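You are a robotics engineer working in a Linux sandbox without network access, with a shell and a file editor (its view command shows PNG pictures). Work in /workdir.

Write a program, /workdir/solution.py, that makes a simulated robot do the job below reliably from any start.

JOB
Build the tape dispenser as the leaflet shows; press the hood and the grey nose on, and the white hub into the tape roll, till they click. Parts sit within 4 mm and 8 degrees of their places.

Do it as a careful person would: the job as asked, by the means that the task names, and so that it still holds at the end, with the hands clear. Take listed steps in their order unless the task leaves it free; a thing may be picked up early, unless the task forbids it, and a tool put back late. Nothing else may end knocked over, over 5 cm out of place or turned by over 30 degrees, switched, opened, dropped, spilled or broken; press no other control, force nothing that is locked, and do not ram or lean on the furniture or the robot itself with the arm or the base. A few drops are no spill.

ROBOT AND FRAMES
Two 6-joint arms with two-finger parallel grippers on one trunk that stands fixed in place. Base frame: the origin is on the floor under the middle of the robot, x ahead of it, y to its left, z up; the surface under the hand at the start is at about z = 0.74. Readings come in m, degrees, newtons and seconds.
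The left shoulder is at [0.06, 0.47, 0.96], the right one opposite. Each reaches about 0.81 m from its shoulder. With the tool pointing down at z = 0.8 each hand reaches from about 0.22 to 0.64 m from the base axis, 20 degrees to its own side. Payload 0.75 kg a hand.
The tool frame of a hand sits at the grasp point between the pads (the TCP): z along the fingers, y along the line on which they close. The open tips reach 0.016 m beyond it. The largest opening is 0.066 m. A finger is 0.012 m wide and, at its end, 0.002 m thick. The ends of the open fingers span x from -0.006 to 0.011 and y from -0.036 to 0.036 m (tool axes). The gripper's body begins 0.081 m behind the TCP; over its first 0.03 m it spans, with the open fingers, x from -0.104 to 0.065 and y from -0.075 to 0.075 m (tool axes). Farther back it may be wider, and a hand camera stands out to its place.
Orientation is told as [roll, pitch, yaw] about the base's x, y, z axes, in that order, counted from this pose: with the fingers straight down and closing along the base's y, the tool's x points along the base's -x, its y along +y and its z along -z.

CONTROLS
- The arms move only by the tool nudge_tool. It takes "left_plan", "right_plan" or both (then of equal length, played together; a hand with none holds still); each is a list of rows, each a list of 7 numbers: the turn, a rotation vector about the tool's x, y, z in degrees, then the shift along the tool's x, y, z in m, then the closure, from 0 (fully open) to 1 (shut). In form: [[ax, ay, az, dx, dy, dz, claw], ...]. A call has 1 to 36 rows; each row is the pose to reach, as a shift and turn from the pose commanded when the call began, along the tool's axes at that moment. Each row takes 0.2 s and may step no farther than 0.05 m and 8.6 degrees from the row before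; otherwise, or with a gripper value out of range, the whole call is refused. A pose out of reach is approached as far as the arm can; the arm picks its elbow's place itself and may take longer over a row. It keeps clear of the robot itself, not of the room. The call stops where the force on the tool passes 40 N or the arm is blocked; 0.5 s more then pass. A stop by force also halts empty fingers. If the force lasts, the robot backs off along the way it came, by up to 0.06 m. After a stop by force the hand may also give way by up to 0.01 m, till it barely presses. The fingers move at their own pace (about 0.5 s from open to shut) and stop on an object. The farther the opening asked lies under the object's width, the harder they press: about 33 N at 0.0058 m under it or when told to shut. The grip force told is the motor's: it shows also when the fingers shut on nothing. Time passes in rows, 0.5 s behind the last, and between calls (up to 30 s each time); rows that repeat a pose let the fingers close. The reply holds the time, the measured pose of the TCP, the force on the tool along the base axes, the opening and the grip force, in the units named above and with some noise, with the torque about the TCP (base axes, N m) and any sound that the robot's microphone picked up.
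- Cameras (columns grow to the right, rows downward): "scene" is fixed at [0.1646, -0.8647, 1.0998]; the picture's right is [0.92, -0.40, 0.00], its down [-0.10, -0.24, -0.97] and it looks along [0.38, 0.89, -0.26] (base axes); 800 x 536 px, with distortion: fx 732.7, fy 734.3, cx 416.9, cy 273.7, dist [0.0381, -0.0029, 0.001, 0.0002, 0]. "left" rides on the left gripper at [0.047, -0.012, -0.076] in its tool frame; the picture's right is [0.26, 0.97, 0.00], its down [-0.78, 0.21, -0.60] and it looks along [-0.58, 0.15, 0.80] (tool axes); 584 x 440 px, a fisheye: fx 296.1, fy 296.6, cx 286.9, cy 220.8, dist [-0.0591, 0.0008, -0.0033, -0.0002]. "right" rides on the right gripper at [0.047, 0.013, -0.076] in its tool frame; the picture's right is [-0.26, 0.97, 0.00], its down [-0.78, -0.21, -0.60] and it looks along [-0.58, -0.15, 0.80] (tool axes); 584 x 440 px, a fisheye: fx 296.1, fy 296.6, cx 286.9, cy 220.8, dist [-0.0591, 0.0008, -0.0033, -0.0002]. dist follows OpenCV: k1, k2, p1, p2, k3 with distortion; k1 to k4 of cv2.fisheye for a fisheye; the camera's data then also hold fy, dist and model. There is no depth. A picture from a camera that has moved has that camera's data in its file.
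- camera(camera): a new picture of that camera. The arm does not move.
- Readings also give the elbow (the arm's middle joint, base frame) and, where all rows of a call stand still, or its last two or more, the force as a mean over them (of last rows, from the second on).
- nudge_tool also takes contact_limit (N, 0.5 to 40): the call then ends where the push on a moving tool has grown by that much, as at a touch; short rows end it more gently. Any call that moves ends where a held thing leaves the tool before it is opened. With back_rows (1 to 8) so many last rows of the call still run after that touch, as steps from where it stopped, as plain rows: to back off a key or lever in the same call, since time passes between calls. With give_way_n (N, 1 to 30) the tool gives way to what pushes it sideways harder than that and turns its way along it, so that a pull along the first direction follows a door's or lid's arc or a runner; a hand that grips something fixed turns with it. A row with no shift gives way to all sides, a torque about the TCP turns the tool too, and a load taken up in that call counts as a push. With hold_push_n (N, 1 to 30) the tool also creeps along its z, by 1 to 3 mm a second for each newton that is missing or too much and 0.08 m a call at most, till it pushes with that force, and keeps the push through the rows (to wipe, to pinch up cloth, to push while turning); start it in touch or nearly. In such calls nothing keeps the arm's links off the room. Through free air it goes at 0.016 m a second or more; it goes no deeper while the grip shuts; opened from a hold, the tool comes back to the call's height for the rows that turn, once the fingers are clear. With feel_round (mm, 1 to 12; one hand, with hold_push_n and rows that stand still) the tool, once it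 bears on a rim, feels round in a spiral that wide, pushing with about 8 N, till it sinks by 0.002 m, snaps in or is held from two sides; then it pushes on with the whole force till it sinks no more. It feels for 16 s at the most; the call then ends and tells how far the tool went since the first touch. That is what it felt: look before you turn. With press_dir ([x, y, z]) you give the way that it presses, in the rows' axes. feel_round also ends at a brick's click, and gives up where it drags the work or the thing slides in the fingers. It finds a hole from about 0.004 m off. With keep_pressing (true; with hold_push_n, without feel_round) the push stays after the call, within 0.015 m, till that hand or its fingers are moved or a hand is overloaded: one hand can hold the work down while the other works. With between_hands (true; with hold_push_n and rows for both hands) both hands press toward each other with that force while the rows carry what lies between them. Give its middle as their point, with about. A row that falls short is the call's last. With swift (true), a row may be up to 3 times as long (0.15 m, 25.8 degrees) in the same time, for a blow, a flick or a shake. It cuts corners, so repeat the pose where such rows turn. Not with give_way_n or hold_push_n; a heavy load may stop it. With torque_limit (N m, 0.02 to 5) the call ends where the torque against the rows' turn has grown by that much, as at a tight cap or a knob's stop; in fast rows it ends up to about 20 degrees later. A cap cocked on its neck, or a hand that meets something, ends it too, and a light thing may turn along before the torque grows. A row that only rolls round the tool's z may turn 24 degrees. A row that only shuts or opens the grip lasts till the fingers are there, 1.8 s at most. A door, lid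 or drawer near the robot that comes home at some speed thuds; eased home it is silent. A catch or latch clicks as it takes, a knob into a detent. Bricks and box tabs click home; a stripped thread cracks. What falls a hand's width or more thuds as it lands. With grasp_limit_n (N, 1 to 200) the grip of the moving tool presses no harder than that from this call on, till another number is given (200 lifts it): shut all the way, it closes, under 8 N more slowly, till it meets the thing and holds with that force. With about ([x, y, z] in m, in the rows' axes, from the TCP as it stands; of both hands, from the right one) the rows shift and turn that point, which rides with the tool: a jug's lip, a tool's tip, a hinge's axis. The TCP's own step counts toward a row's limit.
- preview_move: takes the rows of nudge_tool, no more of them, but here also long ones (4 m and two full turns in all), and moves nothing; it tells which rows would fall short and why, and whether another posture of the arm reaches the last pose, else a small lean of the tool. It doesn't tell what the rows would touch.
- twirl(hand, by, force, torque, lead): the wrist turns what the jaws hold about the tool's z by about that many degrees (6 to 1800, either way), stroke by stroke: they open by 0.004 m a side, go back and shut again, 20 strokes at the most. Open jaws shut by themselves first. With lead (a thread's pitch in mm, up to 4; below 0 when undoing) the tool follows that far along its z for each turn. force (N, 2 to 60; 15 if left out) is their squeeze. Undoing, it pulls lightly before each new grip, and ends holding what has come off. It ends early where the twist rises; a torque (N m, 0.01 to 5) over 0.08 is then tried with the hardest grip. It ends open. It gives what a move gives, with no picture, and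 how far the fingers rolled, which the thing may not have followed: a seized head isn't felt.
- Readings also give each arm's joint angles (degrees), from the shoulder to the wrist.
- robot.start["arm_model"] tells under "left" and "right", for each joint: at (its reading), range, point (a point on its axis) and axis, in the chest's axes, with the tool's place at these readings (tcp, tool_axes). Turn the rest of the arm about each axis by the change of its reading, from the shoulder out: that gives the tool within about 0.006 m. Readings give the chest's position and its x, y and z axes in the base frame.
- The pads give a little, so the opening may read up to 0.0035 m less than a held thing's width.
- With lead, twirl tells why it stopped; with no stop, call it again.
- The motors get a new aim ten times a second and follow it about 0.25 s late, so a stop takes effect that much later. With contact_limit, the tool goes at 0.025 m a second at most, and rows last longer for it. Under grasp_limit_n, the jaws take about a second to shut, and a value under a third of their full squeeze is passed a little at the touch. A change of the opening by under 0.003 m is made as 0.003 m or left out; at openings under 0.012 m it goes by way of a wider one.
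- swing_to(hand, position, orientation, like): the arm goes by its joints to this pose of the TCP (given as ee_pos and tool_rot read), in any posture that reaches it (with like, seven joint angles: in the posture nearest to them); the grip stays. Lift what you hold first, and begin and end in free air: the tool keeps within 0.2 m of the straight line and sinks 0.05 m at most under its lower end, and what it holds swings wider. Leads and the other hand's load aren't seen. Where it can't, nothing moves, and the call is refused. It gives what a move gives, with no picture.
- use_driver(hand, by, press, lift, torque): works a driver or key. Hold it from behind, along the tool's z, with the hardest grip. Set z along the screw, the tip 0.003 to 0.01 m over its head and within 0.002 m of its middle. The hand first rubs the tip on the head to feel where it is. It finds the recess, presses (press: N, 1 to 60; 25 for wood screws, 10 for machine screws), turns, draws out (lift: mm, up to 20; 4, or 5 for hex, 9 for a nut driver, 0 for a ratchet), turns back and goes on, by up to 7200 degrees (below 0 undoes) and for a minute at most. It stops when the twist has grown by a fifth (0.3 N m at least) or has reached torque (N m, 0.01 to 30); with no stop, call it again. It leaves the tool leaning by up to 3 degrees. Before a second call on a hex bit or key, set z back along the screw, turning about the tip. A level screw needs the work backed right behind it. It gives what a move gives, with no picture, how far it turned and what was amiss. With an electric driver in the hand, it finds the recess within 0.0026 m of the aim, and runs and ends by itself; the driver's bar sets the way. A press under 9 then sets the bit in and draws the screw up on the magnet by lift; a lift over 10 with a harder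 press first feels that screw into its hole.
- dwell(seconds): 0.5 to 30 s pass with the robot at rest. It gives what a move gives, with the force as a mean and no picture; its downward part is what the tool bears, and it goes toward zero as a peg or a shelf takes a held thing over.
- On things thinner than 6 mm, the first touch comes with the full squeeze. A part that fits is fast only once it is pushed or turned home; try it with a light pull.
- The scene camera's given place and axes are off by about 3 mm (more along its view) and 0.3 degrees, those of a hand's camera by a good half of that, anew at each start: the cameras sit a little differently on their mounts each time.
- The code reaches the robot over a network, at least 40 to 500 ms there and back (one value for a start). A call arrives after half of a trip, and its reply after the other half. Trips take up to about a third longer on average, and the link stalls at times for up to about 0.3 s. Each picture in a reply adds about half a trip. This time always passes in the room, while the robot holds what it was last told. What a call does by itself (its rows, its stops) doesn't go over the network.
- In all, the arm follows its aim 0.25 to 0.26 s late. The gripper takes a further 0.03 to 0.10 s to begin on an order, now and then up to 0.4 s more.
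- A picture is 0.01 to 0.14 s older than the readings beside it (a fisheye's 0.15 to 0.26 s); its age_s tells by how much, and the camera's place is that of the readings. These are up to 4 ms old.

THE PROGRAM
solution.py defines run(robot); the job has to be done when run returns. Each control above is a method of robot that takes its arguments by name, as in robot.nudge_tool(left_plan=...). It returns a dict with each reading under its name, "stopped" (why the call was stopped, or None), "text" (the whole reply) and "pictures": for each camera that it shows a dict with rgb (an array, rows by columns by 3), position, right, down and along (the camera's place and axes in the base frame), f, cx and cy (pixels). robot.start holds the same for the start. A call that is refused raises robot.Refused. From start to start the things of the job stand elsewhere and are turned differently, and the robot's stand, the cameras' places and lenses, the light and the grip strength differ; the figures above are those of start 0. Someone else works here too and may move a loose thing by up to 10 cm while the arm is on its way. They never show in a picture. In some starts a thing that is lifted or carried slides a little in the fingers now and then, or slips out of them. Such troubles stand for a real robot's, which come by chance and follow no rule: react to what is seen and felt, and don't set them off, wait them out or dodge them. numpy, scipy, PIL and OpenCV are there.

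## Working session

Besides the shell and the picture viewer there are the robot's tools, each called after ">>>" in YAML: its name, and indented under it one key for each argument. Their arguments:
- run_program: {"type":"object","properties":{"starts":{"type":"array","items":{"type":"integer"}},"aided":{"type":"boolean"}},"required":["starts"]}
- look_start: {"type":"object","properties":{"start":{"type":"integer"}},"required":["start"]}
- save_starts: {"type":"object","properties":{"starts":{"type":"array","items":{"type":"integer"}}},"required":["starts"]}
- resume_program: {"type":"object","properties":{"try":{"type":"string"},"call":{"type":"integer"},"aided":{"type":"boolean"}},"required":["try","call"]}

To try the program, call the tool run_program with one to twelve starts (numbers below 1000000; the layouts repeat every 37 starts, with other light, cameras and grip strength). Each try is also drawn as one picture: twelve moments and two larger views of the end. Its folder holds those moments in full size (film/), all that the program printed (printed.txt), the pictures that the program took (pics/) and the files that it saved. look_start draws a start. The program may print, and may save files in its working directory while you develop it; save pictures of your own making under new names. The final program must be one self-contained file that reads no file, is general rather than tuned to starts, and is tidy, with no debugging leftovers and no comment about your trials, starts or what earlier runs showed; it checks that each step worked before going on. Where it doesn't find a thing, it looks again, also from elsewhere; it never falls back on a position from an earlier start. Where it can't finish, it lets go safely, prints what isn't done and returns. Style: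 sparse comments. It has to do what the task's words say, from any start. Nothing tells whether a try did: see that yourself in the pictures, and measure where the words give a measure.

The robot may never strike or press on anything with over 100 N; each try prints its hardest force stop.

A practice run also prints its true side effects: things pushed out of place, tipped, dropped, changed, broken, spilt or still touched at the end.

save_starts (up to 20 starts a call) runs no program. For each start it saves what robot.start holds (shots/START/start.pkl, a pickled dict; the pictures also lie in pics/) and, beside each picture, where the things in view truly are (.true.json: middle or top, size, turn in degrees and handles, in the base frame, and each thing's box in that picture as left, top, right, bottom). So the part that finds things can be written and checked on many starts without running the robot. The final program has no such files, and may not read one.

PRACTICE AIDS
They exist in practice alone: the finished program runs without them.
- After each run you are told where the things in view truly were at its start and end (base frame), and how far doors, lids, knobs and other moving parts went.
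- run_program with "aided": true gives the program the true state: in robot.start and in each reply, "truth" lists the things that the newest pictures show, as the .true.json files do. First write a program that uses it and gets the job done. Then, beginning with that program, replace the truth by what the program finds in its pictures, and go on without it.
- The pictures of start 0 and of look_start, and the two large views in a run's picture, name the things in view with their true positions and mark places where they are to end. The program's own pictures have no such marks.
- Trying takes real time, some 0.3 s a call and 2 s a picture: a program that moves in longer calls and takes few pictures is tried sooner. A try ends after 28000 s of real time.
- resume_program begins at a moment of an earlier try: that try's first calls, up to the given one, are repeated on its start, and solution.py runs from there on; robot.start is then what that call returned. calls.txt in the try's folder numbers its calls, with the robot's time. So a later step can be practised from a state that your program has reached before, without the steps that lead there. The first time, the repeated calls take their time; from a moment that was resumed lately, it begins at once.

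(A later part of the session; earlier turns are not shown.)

```bash
cd /workdir && cat src/c_vision.py src/d_kin.py
```

```text
# ---------------------------------------------------------------- pictures

class View:
    """A picture, with its lens and the pose of its camera."""

    def __init__(self, picture):
        self.focal = np.array([picture["f"], picture.get("fy", picture["f"])])
        self.middle = np.array([picture["cx"], picture["cy"]])
        self.dist = np.r_[np.array(picture.get("dist", []), float), np.zeros(5)][:5]
        self.fisheye = picture.get("model") == "fisheye"
        u, _, vt = np.linalg.svd(np.array([picture["right"], picture["down"], picture["along"]]).T)
        self.told = pose(picture["position"], u @ vt)
        self.pose = self.told
        self.rgb = np.asarray(picture["rgb"])[..., :3].astype(np.float32)
        self.size = np.array(self.rgb.shape[1::-1])
        self.hiding, self.others, self.located = [], [], False
        self.balance = WOOD_TINT

    def project(self, P):
        """Pixels of points that are given in the camera's frame."""
        k = self.dist
        if self.fisheye:
            r = np.hypot(P[..., 0], P[..., 1]) + 1e-12
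            a = np.minimum(np.arctan2(r, P[..., 2]), 1.45)
            a2 = a * a
            scale = a * (1 + a2 * (k[0] + a2 * (k[1] + a2 * (k[2] + a2 * k[3])))) / r
            return P[..., :2] * scale[..., None] * self.focal + self.middle
        x, y = (np.clip(P[..., i] / np.maximum(P[..., 2], 1e-6), -1.5, 1.5) for i in (0, 1))
        r2 = x * x + y * y
        s = 1 + r2 * (k[0] + r2 * (k[1] + r2 * k[4]))
        bent = np.stack([x * s + 2 * k[2] * x * y + k[3] * (r2 + 2 * x * x),
                         y * s + k[2] * (r2 + 2 * y * y) + 2 * k[3] * x * y], -1)
        return bent * self.focal + self.middle

    def pixels(self, P):
        return self.project(apply(inv(self.pose), P))

    def rays(self, uv):
        K = np.array([[self.focal[0], 0, self.middle[0]], [0, self.focal[1], self.middle[1]], [0, 0, 1]])
        uv = np.ascontiguousarray(uv, float).reshape(-1, 1, 2)
        xy = cv2.fisheye.undistortPoints(uv, K, self.dist[:4]) if self.fisheye else cv2.undistortPoints(uv, K, self.dist)
        return unit(np.c_[xy[:, 0], np.ones(len(xy))]) @ self.pose[:3, :3].T

    def covers(self, uv, margin=3):
        inside = np.all((uv > margin) & (uv < self.size - 1 - margin), axis=-1)
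        if self.fisheye:
            inside &= np.linalg.norm(uv - self.middle, axis=-1) < 0.98 * self.focal[0] - margin
        return inside

    def meets(self, uv, things):
        """What the pixels should show, with the hand that carries the camera."""
        return cast(self.pose[:3, 3], self.rays(uv), [*things, *((s, self.pose @ T) for s, T in self.hiding)])

    def set_balance(self, things):
        uv = np.mgrid[8:self.size[0]:16, 8:self.size[1]:16].reshape(2, -1).T.astype(float)
        uv = uv[self.covers(uv, 10)]
        tint = tints(self.sample(uv[self.meets(uv, things)[2] == WOOD]))
        tint = tint[np.abs(tint[:, 1] - WOOD_TINT[1]) < 0.25]
        if len(tint) > 12:
            self.balance = np.median(tint, 0)

    def colour_match(self, points, paints, poses):
        """How well painted points agree with the picture, under each of many poses."""
        tint = tints(cv2.GaussianBlur(self.rgb, (0, 0), 1)) - self.balance
        seen_from = (inv(self.pose) @ poses).astype(np.float32)
        score = np.zeros(len(poses))
        for paint in np.unique(paints):
            P = points[paints == paint].astype(np.float32) @ seen_from[:, :3, :3].transpose(0, 2, 1) + seen_from[:, None, :3, 3]
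            uv = self.project(P)
            like = cv2.GaussianBlur(looks_like(tint, paint).astype(np.float32) ** 2, (0, 0), 2)
            score += np.where(self.covers(uv), self.sample(uv, like), 0.25).mean(1)
        return score

    def strangeness(self, things):
        """Maps, a third in size: where bare board or table should show, how unlike it they look, and their tint."""
        uv = np.mgrid[1:self.size[1]:3, 1:self.size[0]:3][::-1].transpose(1, 2, 0).astype(float)
        paint, inside = np.zeros(uv.shape[:2], np.uint8), self.covers(uv, 8)
        paint[inside] = self.meets(uv[inside], things)[2]
        tint = (tints(self.sample(uv, cv2.blur(self.rgb, (3, 3)))) - self.balance).astype(np.float32)
        odd = np.zeros(paint.shape, np.float32)
        for ground in (WOOD, TABLE):
            bare = paint == ground
            weight = (bare * looks_like(tint, ground) ** 2).astype(np.float32)
            for _ in range(3):
                usual = cv2.GaussianBlur(tint * weight[..., None], (0, 0), 12) / (cv2.GaussianBlur(weight, (0, 0), 12)[..., None] + 1e-9)
                off = (((tint - usual) / np.float32([0.25, 0.12, 0.1])) ** 2).sum(-1)
                weight = bare / (1 + off) ** 2
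            odd[bare] = (off / (1 + off))[bare]
        return cv2.erode(np.isin(paint, (WOOD, TABLE)).astype(np.float32), np.ones((2, 2))), odd, tint

    def sample(self, uv, image=None):
        image = self.rgb if image is None else image
        flat = uv.reshape(-1, 2).astype(np.float32)
        padded = np.zeros((len(flat) // 1024 * 1024 + 1024, 2), np.float32)
        padded[:len(flat)] = flat
        out = cv2.remap(image, padded.reshape(-1, 1024, 2), None, cv2.INTER_LINEAR, borderMode=cv2.BORDER_REPLICATE)
        return out.reshape(len(padded), -1)[:len(flat)].reshape(uv.shape[:-1] + image.shape[2:])


def cast(origin, rays, things):
    """Depth, normal, paint and index of what each ray meets first among (shape, pose) pairs."""
    depth, normal = np.full(len(rays), 9.0), np.zeros((len(rays), 3))
    paint, which = np.full(len(rays), ANY), np.full(len(rays), -1)
    for index, (shape, T) in enumerate(things):
        R = T[:3, :3]
        o, d = (origin - T[:3, 3]) @ R, rays @ R
        to = shape.centres - o
        tangent2 = (to * to).sum(1) - shape.radii ** 2
        near = d @ to.T >= np.where(tangent2 > 0, np.sqrt(np.abs(tangent2)), -9)
        for k in np.flatnonzero(near.any(0)):
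            rows = np.flatnonzero(near[:, k])
            t, n = shape.solids[k].cast(o, d[rows])
            nearer = t < depth[rows]
            rows = rows[nearer]
            depth[rows], normal[rows] = t[nearer], n[nearer] @ R.T
            paint[rows], which[rows] = shape.solids[k].paint, index
    return depth, normal, paint, which


def painted_points(things, direction, low, high, each=40):
    """Some points of each paint that the things show to rays along the direction, within a box."""
    rng = np.random.default_rng(0)
    origin = (np.array(low) + high) / 2 * MM - 5 * np.array(direction)
    rays = unit(rng.uniform(low, high, (20000, 3)) * MM - origin)
    depth, _, paint, _ = cast(origin, rays, things)
    rows = np.concatenate([np.flatnonzero(paint == p)[:each] for p in np.unique(paint[paint > HIDDEN])])
    return origin + rays[rows] * depth[rows, None], paint[rows]


def flat_poses(xs, ys, yaws, z):
    """A grid of poses, from ranges in mm and degrees."""
    turns = np.array([pose(R=rot(Z * a * DEG)) for a in np.arange(*yaws)])
    places = np.array([(x, y, z) for x in np.arange(*xs) for y in np.arange(*ys)]) * MM
    poses = np.tile(turns, (len(places), 1, 1, 1))
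    poses[..., :3, 3] = places[:, None]
    return poses.reshape(-1, 4, 4)


class Contour:
    """The points of the things' edges that a view should show."""

    def __init__(self, view, things, others=(), step=4.0):
        eye = view.pose[:3, 3]
        rows = np.vstack([np.c_[apply(T, s.edges[:, :3]), (s.edges[:, 3:12].reshape(-1, 3) @ T[:3, :3].T).reshape(-1, 9),
                                s.edges[:, 12], np.full(len(s.edges), k)] for k, (s, T) in enumerate(things)])
        sight = rows[:, :3] - eye
        front1, front2 = ((rows[:, k:k + 3] * sight).sum(1) < 0 for k in (6, 9))
        crease = (rows[:, 6:9] * rows[:, 9:12]).sum(1) < 0.9
        rows = rows[(front1 != front2) | (front1 & crease)]
        uv = view.pixels(rows[:, :3])
        run = view.pixels(rows[:, :3] + rows[:, 3:6]) - uv
        length = np.linalg.norm(run, axis=1) * view.covers(uv)
        keep = np.diff(np.floor(np.cumsum(length) / step), prepend=0) > 0
        rows, uv, along = rows[keep], uv[keep], unit(run[keep])
        across = np.c_[-along[:, 1], along[:, 0]]
        self.count = 0
        if not len(rows):
            return
        P = rows[:, :3]
        beside = uv + np.array([-2.0, -0.3, 0.3, 2.0])[:, None, None] * across
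        rays, met = view.rays(beside), view.meets(beside, [*things, *others])
        depth, normal, paint, which = (m.reshape((4, len(P)) + m.shape[1:]) for m in met)
        off = ((eye + rays.reshape(4, -1, 3) * depth[..., None] - P) * normal).sum(2)

        def same(a, b):
            return (paint[a] == paint[b]) & ((which[a] < 0) | (((normal[a] * normal[b]).sum(1) > 0.9) & (np.abs(off[a] - off[b]) < 0.8 * MM)))

        distance = np.linalg.norm(P - eye, axis=1)
        own = (which[1:3] == rows[:, 13]) & (np.abs(off[1:3]) < 0.3 * MM)
        free = own | (depth[1:3] > distance - 1.5 * MM)
        keep = own.any(0) & free.all(0) & ~same(1, 2) & (paint != HIDDEN).all(0)
        clean = same(0, 1) & same(2, 3)

        # A bevelled edge shows a little inside the sharp one.
        n1, n2, bevel = rows[:, 6:9], rows[:, 9:12], rows[:, 12:13]
        mid = unit(n1 + n2)
        grazing = unit(np.cross(rows[:, 3:6], P - eye))
        grazing *= np.sign((grazing * mid).sum(1))[:, None]
        outline = ~own.all(0) | (((n1 * (P - eye)).sum(1) < 0) != ((n2 * (P - eye)).sum(1) < 0))
        P = P + bevel * (np.where(outline[:, None], grazing, mid) - mid / (mid * n1).sum(1, keepdims=True))
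        blur = np.where(outline, 0.1, 0.6) * bevel[:, 0] * view.focal[0] / distance

        self.count = int(keep.sum())
        self.points, self.along, self.across = P[keep], along[keep], across[keep]
        self.uv = view.pixels(self.points)
        self.paints = np.c_[np.where(clean, paint[1], paint[0]), np.where(clean, paint[2], paint[3])][keep]
        self.noise = np.hypot(np.where(clean, 0.4, 1.0), blur)[keep]
        self.owner = rows[keep, 13].astype(int)
        self.outline = outline[keep]
        self.view = view

    def jacobian(self, pivot):
        """Pixels across the edge for each part of a step of the things."""
        g = np.stack([((self.view.pixels(self.points + 1e-5 * a) - self.uv) * self.across).sum(1) / 1e-5 for a in (X, Y, Z)], 1)
        return np.c_[g, np.cross(self.points - pivot, g)]

    def find(self, reach):
        """Looks across each edge: offsets and merits of the likely matches."""
        s = np.arange(-reach - 3, reach + 4.0)
        lines = self.uv[:, None] + s[:, None] * self.across[:, None]
        colour = sum(self.view.sample(lines + t * self.along[:, None]) for t in (-1.2, 0, 1.2)) / 3
        slope = np.linalg.norm(colour[:, 2:] - colour[:, :-2], axis=2)
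        a, b, c = slope[:, 1:-3], slope[:, 2:-2], slope[:, 3:-1]
        offset = s[3:-3] + np.clip(0.5 * (a - c) / np.minimum(a - 2 * b + c, -1e-6), -0.5, 0.5)
        contrast = b / (colour[:, 3:-3].mean(2) * 0.06 + 5)
        merit = np.where((b >= a) & (b > c) & self.view.covers(lines[:, 3:-3]), contrast ** 2 / (1 + contrast ** 2), 0)
        tint = tints(colour) - self.view.balance
        merit *= looks_like(tint[:, :-6], self.paints[:, :1]) * looks_like(tint[:, 6:], self.paints[:, 1:])
        return offset, merit


def tints(rgb):
    """Log brightness, blue against red, green against both."""
    r, g, b = np.moveaxis(np.log(rgb + 8), -1, 0)
    return np.stack([(r + g + b) / 3, b - r, g - (r + b) / 2], -1)


def looks_like(tint, paint):
    beyond = np.maximum(np.maximum(TINTS[paint, 0] - tint, tint - TINTS[paint, 1]), 0) / TINT_DOUBT
    return 1 / (1 + (beyond ** 2).sum(-1))


def match(offset, merit, J, noise, cov, prior_step, rng):
    """The step that lays the edges on their matches, its covariance, and each edge's support."""
    reach = offset.shape[1] // 2
    blur = max(1.0, reach / 6)
    starts = [np.zeros(6)]
    if reach > 4:
        table = cv2.GaussianBlur(merit.astype(np.float32), (2 * int(3 * blur) + 1, 1), blur) * blur * 2.5
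        table = np.pad(np.log1p(np.minimum(table, 1) * 3), ((0, 0), (1, 1)))
        some = rng.permutation(len(J))[:250]
        root = np.linalg.cholesky(cov)
        draws = rng.normal(size=(1500, 6)) * rng.uniform(0.3, 1.3, (1500, 1))
        steps = prior_step + draws @ root.T
        columns = np.clip(np.rint(steps @ J[some].T).astype(int) + reach + 1, 0, 2 * reach + 2)
        starts += list(steps[np.argsort(-table[some, columns].sum(1))[:5]])
    best = np.argsort(-merit, axis=1)[:, :5]
    offset, merit = np.take_along_axis(offset, best, 1), np.take_along_axis(merit, best, 1)
    known = np.linalg.inv(cov)
    results = []
    for step in starts:
        for width in np.r_[np.geomspace(1.5 * blur, 0.4, 9), 0.3, 0.3]:
            variance = noise ** 2 + width ** 2
            residual = offset - (J @ step)[:, None]
            like = merit * np.exp(-0.5 * residual ** 2 / variance[:, None])
            share = like / (like.sum(1, keepdims=True) + 0.15)
            info = (J * (0.25 * share.sum(1) / variance)[:, None]).T @ J + known
            step = step + np.linalg.solve(info, J.T @ (0.25 * (share * residual).sum(1) / variance) + known @ (prior_step - step))
        score = 0.25 * np.log1p(like.sum(1) / 0.15).sum() - 0.5 * (step - prior_step) @ known @ (step - prior_step)
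        results.append((score, step, np.linalg.inv(info), like.max(1)))
    return max(results, key=lambda r: r[0])[1:]


class Fit:
    """Fits things, as one rigid group, to views. The prior is a covariance of a step about the pivot."""

    def __init__(self, views, things, others, cov, pivot, step=4.0, rounds=3):
        self.move, self.cov, self.quality, self.count = np.eye(4), cov, 0.0, 0
        rng = np.random.default_rng(0)
        for turn in range(rounds):
            moved = [(shape, self.move @ T) for shape, T in things]
            contours = [c for c in (Contour(v, moved, others, step) for v in views) if c.count]
            if sum(c.count for c in contours) < 8:
                self.quality, self.count = 0.0, 0
                return
            at = apply(self.move, pivot)
            J = np.vstack([c.jacobian(at) for c in contours])
            doubt = np.sqrt(np.percentile(((J @ cov) * J).sum(1), 80))
            reach = int(np.clip(2.5 * doubt / 2.5 ** turn + 3, 4, 30)) if turn < rounds - 1 else 4
            offset, merit = (np.vstack(part) for part in zip(*(c.find(reach) for c in contours)))
            noise = np.concatenate([c.noise for c in contours])
            change, self.cov, self.support = match(offset, merit, J, noise, cov, difference(np.eye(4), self.move, at), rng)
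            self.move = motion(change, at) @ self.move
            self.contours, self.count, self.quality = contours, len(J), float(self.support.mean())


# ---------------------------------------------------------------- the arms' geometry

DOWN = np.diag([-1.0, 1.0, -1.0])


def about_y(a):
    c, s = np.cos(a), np.sin(a)
    return np.array([[c, 0, s], [0, 1, 0], [-s, 0, c]])


def about_z(a):
    c, s = np.cos(a), np.sin(a)
    return np.array([[c, -s, 0], [s, c, 0], [0, 0, 1]])


def read_pose(reply, side):
    return pose(reply[side + "_ee_pos"], Rotation.from_euler("xyz", reply[side + "_tool_rot"], degrees=True).as_matrix() @ DOWN)


class Chain:
    """Waist, shoulder, elbow and a three-joint wrist, in the base frame."""

    def __init__(self, model, chest):
        joints = [0, 1, 3, 4, 5, 6]
        point = np.array(model["point"])[joints]
        self.signs = np.where(np.arange(6) % 3 == 0, np.sign(model["axis"][0][2]), 1.0)
        self.signs[5] = self.signs[0]
        self.low, self.high = np.sort(np.array(model["range"])[joints] * self.signs[:, None] * DEG, 1).T
        self.shoulder = point[1] + np.round(chest, 3)
        upper = point[2] - point[1]
        self.upper, self.fore, self.hand = (np.linalg.norm(v) for v in (upper, point[4] - point[2], model["tcp"] - point[4]))
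        waist = model["at"][0] * self.signs[0] * DEG
        self.crook = np.arctan2(upper @ about_z(waist)[:, 0], upper[2]) - model["at"][1] * DEG

    def links(self, q):
        """The tool's pose, and each joint's place and axis."""
        R0 = about_z(q[0])
        elbow = self.shoulder + R0 @ about_y(q[1] + self.crook)[:, 2] * self.upper
        R2 = R0 @ about_y(q[1] + q[2])
        wrist = elbow + R2[:, 2] * self.fore
        R4 = R2 @ about_z(q[3]) @ about_y(q[4])
        tool = pose(wrist + R4[:, 2] * self.hand, R4 @ about_z(q[5]))
        return (tool, np.array([self.shoulder, self.shoulder, elbow, wrist, wrist, wrist]),
                np.array([Z, R0[:, 1], R0[:, 1], R2[:, 2], R4[:, 1], R4[:, 2]]))

    def tool(self, q):
        return self.links(q)[0]

    def jacobian(self, q, point=None):
        tool, places, axes = self.links(q)
        return np.vstack([np.cross(axes, (tool[:3, 3] if point is None else point) - places).T, axes.T])

    def solve(self, T):
        """Joint angles for one pose or many, with the wrist bent forward; NaN out of reach."""
        x, y, z = np.moveaxis(T[..., :3, 3] - T[..., :3, 2] * self.hand - self.shoulder, -1, 0)
        bend = (x * x + y * y + z * z - self.upper ** 2 - self.fore ** 2) / (2 * self.upper * self.fore)
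        bend = np.arccos(np.where(np.abs(bend) < 1, bend, np.nan))
        lean = np.arctan2(np.hypot(x, y), z) - np.arctan2(self.fore * np.sin(bend), self.upper + self.fore * np.cos(bend))
        waist = np.arctan2(y, x)
        c, s, cw, sw = (f(a)[..., None] for a in (lean + bend, waist) for f in (np.cos, np.sin))
        outward, across = cw * T[..., 0, :3] + sw * T[..., 1, :3], cw * T[..., 1, :3] - sw * T[..., 0, :3]
        under, along = c * outward - s * T[..., 2, :3], s * outward + c * T[..., 2, :3]
        return np.stack([waist, lean - self.crook, bend + self.crook, np.arctan2(across[..., 2], under[..., 2]),
                         np.arccos(np.clip(along[..., 2], -1, 1)), np.arctan2(along[..., 1], -along[..., 0])], -1)

    def slack(self, q):
        """The least angle that is left to a joint's stop."""
        return np.minimum(q - self.low, self.high - q).min(-1)
```

```bash
cd /workdir && cat src/e_arm.py src/f_parts.py
```

```text
# ---------------------------------------------------------------- moving an arm

FULL_GAP = 0.066
LONGEST_SPAN = 0.592
# How far each joint trails its aim (degrees) when it last went down or up in angle,
# by: 1, the elbow's reach, the wrist's reach, the lever of the tool about the joint.
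LAG = np.array([[(-0.17, 0, 0, 0), (-1.25, -3.76, -0.79, -0.33), (-0.13, 3.85, -3.85, 1.08), (-0.2, 0, 0, -2.6), (-0.22, 0, 0, -1.1), (-0.28, 0, 0, 0)],
                [(0.17, 0, 0, 0), (0.19, -2.09, 1.45, -1.39), (0.69, 1.33, -1.33, -0.74), (0.2, 0, 0, -2.6), (0.36, 0, 0, -1.1), (0.28, 0, 0, 0)]]) * DEG
JOINTS = np.arange(6)
WOBBLE = np.array([0.1, 0.12, 0.15, 0.25, 0.25, 0.3]) * DEG


class Trouble(Exception):
    """A step went wrong in a way that a new attempt may mend."""


class Arm:
    """One arm. Its pictures teach it how far its joints truly stand from their readings."""

    def __init__(self, robot, side, origin):
        start = robot.start
        self.robot, self.side, self.to_work = robot, side, inv(origin)
        self.chain = Chain(start["arm_model"][side], start["chest position"])
        self.q = self.chain.solve(read_pose(start, side))
        self.way, self.bias, self.claw = np.ones(6, int), np.zeros((2, 6)), 0.0
        # The error: lasting and passing offsets of the joints, and a shift of the whole arm.
        self.error = np.zeros(15)
        self.doubt = np.diag(np.r_[np.array([1, 1.2, 1.5, 3, 2.5, 3.5]) * DEG, WOBBLE, np.full(3, 6 * MM)] ** 2)
        self.take_readings(start)
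        self.aim, self.adrift = self.q.copy(), True
        self.told_mount = self.mount = inv(read_pose(start, side)) @ View(start["pictures"][side]).told
        self.held, self.balance, self.heard = None, WOOD_TINT, []

    def take_readings(self, reply):
        q = self.chain.solve(read_pose(reply, self.side))
        rough = np.array(reply[self.side + "_joint angles"])[[0, 1, 3, 4, 5, 6]] * self.chain.signs * DEG
        q = q if np.abs(q - rough).max() < 2 * DEG else rough
        keep = np.exp(-np.abs(q - self.q).sum() / (80 * DEG) - 0.01)
        fade = np.r_[np.ones(6), np.full(6, keep), np.ones(3)]
        self.error *= fade
        self.doubt = self.doubt * np.outer(fade, fade) + np.diag((1 - fade ** 2) * np.r_[WOBBLE, WOBBLE, np.zeros(3)] ** 2)
        self.q, self.gap = q, reply[self.side + "_finger_gap"]
        self.force = self.to_work[:3, :3] @ reply.get(self.side + "_mean force", reply[self.side + "_contact_force"])

    def tool_at(self, q):
        """Where the tool truly is, in the work frame, at these readings."""
        return self.to_work @ shifted(self.chain.tool(q + self.error[:6] + self.error[6:12]), self.error[12:])

    @property
    def tool(self):
        return self.tool_at(self.q)

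    def solve(self, T):
        return self.chain.solve(pose(-self.error[12:]) @ inv(self.to_work) @ T) - self.error[:6] - self.error[6:12]

    def strain(self, T):
        """How awkward one pose of the tool or each of many is; infinite where it can't be had."""
        q = self.solve(T)
        span = (self.chain.upper + self.chain.fore) * np.cos((q[..., 2] - self.chain.crook) / 2)
        slack, tilt = self.chain.slack(q), np.arccos(np.clip(-T[..., 2, 2], -1, 1))
        excess = np.stack([(span - 0.53) / 0.04, (0.33 - span) / 0.05, (40 * DEG - q[..., 4]) / (15 * DEG),
                           (20 * DEG - slack) / (10 * DEG), (np.abs(q[..., 3]) - 80 * DEG) / (30 * DEG), tilt / (70 * DEG)])
        lowest = (T[..., 2, :3] @ HAND_CORNERS.T).min(-1) + T[..., 2, 3]
        able = (span < LONGEST_SPAN) & (span > 0.24) & (q[..., 4] > 17 * DEG) & (slack > 6 * DEG) & (lowest > TABLE_LEVEL + 6 * MM)
        return np.where(able, (np.maximum(excess, 0) ** 2).sum(0), np.inf)

    def sensitivity(self):
        J = self.chain.jacobian(self.q + self.error[:6])
        return np.kron(np.eye(2), self.to_work[:3, :3]) @ np.c_[J, J, np.eye(6, 3)]

    def tool_doubt(self):
        H = self.sensitivity()
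        return H @ self.doubt @ H.T

    def learn(self, tool, cov):
        """Takes in a measured pose of the tool."""
        before, doubt = self.error, self.doubt
        for _ in range(3):
            H = self.sensitivity()
            gain = doubt @ H.T @ np.linalg.inv(H @ doubt @ H.T + cov)
            self.error = before + gain @ (difference(tool, self.tool, self.tool[:3, 3]) + H @ (self.error - before))
        self.doubt = doubt - gain @ H @ doubt

    def lag(self, q, way):
        tool, places, axes = self.chain.links(q)
        elbow, wrist = np.hypot(*(places[2:4] - places[0]).T[:2])
        levers = (np.cross(tool[:3, 3] - places, -Z) * axes).sum(1)
        model = LAG[way, JOINTS]
        return model[:, :3] @ [1, elbow * np.sign((places[2] - places[0]) @ about_z(q[0])[:, 0]), wrist] + model[:, 3] * levers + self.bias[way, JOINTS]

    def send(self, aims, claws=None, **options):
        """Plays joint aims as rows. Tells whether all of them ran."""
        claws = [self.claw] * len(aims) if claws is None else claws
        rows, last = [], self.aim
        for aim, claw in zip(aims, claws):
            step = difference(self.chain.tool(aim), self.chain.tool(last), self.chain.tool(last)[:3, 3])
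            parts = int(max(np.linalg.norm(step[:3]) / 0.047, np.linalg.norm(step[3:]) / (8.2 * DEG))) + 1
            rows += [(last + (aim - last) * (k + 1) / parts, claw) for k in range(parts)]
            last = aim
        while rows:
            back = inv(self.chain.tool(self.aim))
            steps = list(itertools.takewhile(lambda T: np.trace(T[:3, :3]) > -0.7, (back @ self.chain.tool(aim) for aim, _ in rows[:36])))
            plan = [[*(rotvec(T) / DEG).tolist(), *T[:3, 3].tolist(), float(claw)] for T, (_, claw) in zip(steps, rows)]
            reply = self.robot.nudge_tool(**{self.side + "_plan": plan}, **options)
            (self.aim, self.claw), rows = rows[len(plan) - 1], rows[len(plan):]
            self.take_readings(reply)
            self.heard.append(reply["text"])
            if reply["stopped"] or any("out of reach" in key for key in reply):
                self.aim, self.adrift = self.q.copy(), True
                return False
        return True

    def aims_along(self, points):
        """Aims that take the joints through the points in spite of their friction."""
        aims, aim, anchor = [], self.aim, self.q.copy()
        for q in points:
            moving = np.abs(q - anchor) > 0.06 * DEG
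            self.way = np.where(moving, q > anchor, self.way).astype(int)
            aim, anchor = np.where(moving, q + self.lag(q, self.way), aim), np.where(moving, q, anchor)
            aims.append(aim)
        return aims

    def rows_through(self, points, speed):
        """Points a row apart along a line of joint angles, slowing down at its end."""
        points = np.array([self.q, *points])
        poses = [self.chain.tool(q) for q in points]
        steps = np.array([difference(b, a, a[:3, 3]) for a, b in zip(poses, poses[1:])])
        turned = np.maximum(np.linalg.norm(steps[:, 3:], axis=1), np.abs(np.diff(points, axis=0)).max(1))
        along = np.r_[0, np.cumsum(np.maximum(np.linalg.norm(steps[:, :3], axis=1), 0.27 * turned) + 1e-9)]
        pace = np.ones(max(1, int(np.ceil(along[-1] / (0.2 * speed)))) + 2 * (speed > 0.05))
        if speed > 0.05:
            pace[0], pace[-2:] = 0.6, (0.6, 0.25)
        marks = np.cumsum(pace) / pace.sum() * along[-1]
        return np.array([np.interp(marks, along, points[:, j]) for j in JOINTS]).T

    def follow(self, points, speed=0.18, free=True):
        """Moves through joint angles, at a speed in m/s."""
        before = self.q
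        rows = self.rows_through(points, speed)
        if not self.send(self.aims_along(rows)):
            raise Trouble(f"the {self.side} arm was stopped on its way")
        if free:
            last_leg = np.abs(rows[-1] - (rows[-4] if len(rows) > 3 else before)) > 0.3 * DEG
            miss = np.clip(rows[-1] - self.q, -1.5 * DEG, 1.5 * DEG) * last_leg
            self.bias[self.way, JOINTS] += 0.6 * miss
            self.bias[1 - self.way, JOINTS] += 0.2 * miss

    def line(self, start, end):
        """Joint angles along a straight line of the tool."""
        step = difference(end, start, start[:3, 3])
        count = int(max(np.linalg.norm(step[:3]) / 0.012, np.linalg.norm(step[3:]) / (5 * DEG))) + 1
        points = self.solve(np.array([blend(start, end, k / count) for k in range(count + 1)]))
        if not (self.chain.slack(points).min() > DEG and np.abs(np.diff(points, axis=0)).max() < 40 * DEG):
            raise Trouble(f"the {self.side} arm can't reach that far")
        return list(points[1:])

    def glide(self, T, speed=0.04, free=True):
        self.follow(self.line(self.tool, T), speed, free)

    def swing(self, q):
        """Goes through free air by the robot's own joint move, which also makes the aim known again."""
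        T = self.chain.tool(q)
        angles = Rotation.from_matrix(T[:3, :3] @ DOWN).as_euler("xyz", degrees=True)
        like = np.insert(q * self.chain.signs / DEG, 2, 0)
        reply = self.robot.swing_to(hand=self.side, position=T[:3, 3].tolist(), orientation=angles.tolist(), like=like.tolist())
        self.way, self.q = (q > self.q).astype(int), q
        self.take_readings(reply)
        self.aim, self.adrift = q, bool(reply["stopped"])

    def set_gap(self, gap, **options):
        claw = float(np.clip(1 - gap / FULL_GAP, 0, 1))
        self.send([self.aim] * 3, [claw] * 3, **options)

    def picture(self):
        view = View(self.robot.camera(camera=self.side)["pictures"][self.side])
        return self.place_view(view)

    def place_view(self, view):
        """Gives a picture of the hand's camera its place in the work frame."""
        q = self.chain.solve(view.told @ inv(self.told_mount))
        self.q = q if np.abs(q - self.q).max() < 5 * DEG else self.q
        view.pose, view.balance = self.tool @ self.mount, self.balance
        view.hiding = fingers(self.gap, inv(self.mount))
        if self.held:
            view.hiding.append((self.held.shape, inv(self.mount) @ self.held.grip))
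        return view


# ---------------------------------------------------------------- parts and grasps

TIP = np.array([4.2, 0, 16.2]) * MM
FINGER_POINTS = [np.vstack([(P := f.solids[0].surface(3))[P[:, 2] > -8 * MM], f.solids[0].surface(7), f.solids[1].surface(12)]) for f in FINGERS]
BODY_POINTS = np.vstack([s.surface(16) for s in HAND.solids])
QUARTER_X, QUARTER_Y, HALF_X, HALF_Y, HALF_Z = (rot(axis * a * DEG) for axis, a in ((X, 90), (Y, 90), (X, 180), (Y, 180), (Z, 180)))
UPRIGHT = np.eye(3)


def finger_points(gap):
    return np.vstack([P + Y * sign * gap / 2 for P, sign in zip(FINGER_POINTS, SIGNS)])


def spins(axis, step):
    return [rot(axis * a * DEG) for a in range(0, 360, step)]


class Grasp:
    """The tool's pose in a part's frame. The finger tips reach so many mm past the spot."""

    def __init__(self, spot, closing, approach, width, past, cost=0.0):
        R = np.array([np.cross(closing, approach), closing, approach]).T
        self.tool = pose((np.array(spot) + approach * past) * MM - R @ TIP, R)
        self.width, self.cost, self.skewed = width * MM, cost, False

    def moved_to(self, tool):
        other = copy.copy(self)
        other.tool = tool
        return other

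    def opening(self, room=14):
        return min(self.width + room * MM, FULL_GAP)


def across(closing, width, spots, pasts=((6, 0),), cost=0.0, step=10):
    """Grasps on two parallel faces, from all round."""
    first = np.roll(closing, 1)
    return [Grasp(spot, sign * closing, R @ first, width, past, cost + more)
            for spot in spots for past, more in pasts for R in spins(closing, step) for sign in SIGNS]


def round_rod(axis, width, spot, past, leans, step):
    """Grasps on a rod, leaning by so many degrees from its axis."""
    first = np.roll(axis, 1)
    return [Grasp(spot, R @ first, -rot(R @ first * lean * DEG) @ axis, width, past, cost) for R in spins(axis, step) for lean, cost in leans]


class Kind:
    """A shape with its grasps, the turns that leave it the same, and the ways in which it can lie."""

    def __init__(self, shape, paint, grasps, same, rests, stands=0, axis=None):
        self.shape, self.paint, self.same, self.rests, self.stands, self.axis = shape, paint, same, rests, rests[:stands], axis
        self.grasps = [g for g in grasps if shape.distance(apply(g.tool, finger_points(g.width + 4 * MM)), 2 * MM).min() > 0.5 * MM]
        self.middle = (shape.points.min(0) + shape.points.max(0)) / 2
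        self.radius = np.linalg.norm(shape.points - self.middle, axis=1).max()

    def lying(self, R, x, y, floor):
        """Its pose with its middle over a place, turned by R and resting on a level floor."""
        place = np.array([x, y, 0]) - R @ self.middle
        place[2] = floor - (self.shape.points @ R[2]).min()
        return pose(place, R)


def kinds():
    either = ((6, 0), (2.5, 0.7))
    axle = round_rod(Z, 5.8, (0, 0, 21), 5, [(0, 0), (12, 0.3), (-12, 0.3), (24, 1), (-24, 1)], 20)
    rim = [Grasp(R @ (33, 0, 1.3), sign * Z, -R @ X, 16.6, 6) for R in spins(Z, 10) for sign in SIGNS]
    return dict(
        weight=Kind(WEIGHT, IRON, across(X, 40, [(0, 0, 9), (0, 0, -9)]) + across(Y, 24, [(0, 0, 9), (0, 0, -9)], cost=0.3) + across(Z, 36, [(0, 0, 0)], cost=0.3),
                    [UPRIGHT, HALF_X, HALF_Y, HALF_Z], [(UPRIGHT, 180), (QUARTER_X, 180), (QUARTER_Y, 180)], 2),
        hood=Kind(HOOD, BLUE, across(X, 48, [(0, 0, 14)]) + across(X, 48, [(0, -12, 14), (0, 12, 14)], cost=0.8),
                  [UPRIGHT], [(UPRIGHT, 360)], 1),
        nose=Kind(NOSE, GREY, across(X, 25, [(0, 0, 2)], either) + across(Y, 17, [(0, 0, 2)], either, cost=0.3) + across(Z, 25, [(0, 0, 0)], either, cost=1),
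                  [UPRIGHT, HALF_Z], [(QUARTER_X, 360), (UPRIGHT, 180), (QUARTER_Y, 360), (HALF_X, 180)], 2),
        roller=Kind(ROLLER, YELLOW, round_rod(X, 14, (0, 0, 0), 4, [(a, abs(a - 90) / 60) for a in range(40, 141, 10)], 15),
                    [R @ flip for R in spins(X, 15) for flip in (UPRIGHT, HALF_Z)], [(UPRIGHT, 180)], axis=X),
        plate=Kind(PLATE, BLUE, across(X, 6, [(0, 0, 14)]) + across(X, 6, [(0, y, 12) for y in (-14, 14)], cost=0.4)
                   + across(X, 6, [(0, y, 0) for y in (-26, 26)], cost=1.2), [UPRIGHT, HALF_Z], [(QUARTER_Y, 360)]),
        hub=Kind(HUB, WHITE, axle, spins(Z, 20), [], axis=Z),
        roll=Kind(ROLL, TAPE, [], spins(Z, 20), [(UPRIGHT, 1)], axis=Z),
        wheel=Kind(WHEEL, WHITE, axle + rim, spins(Z, 10), [], axis=Z))


class Part:
    def __init__(self, name, kind, place=None):
        self.name, self.kind, self.shape, self.pose = name, kind, kind.shape, place
        self.cov = spread(1, 1)
        self.grip = self.grasp = self.seat = None

    @property
    def middle(self):
        return apply(self.pose, self.kind.middle)
```

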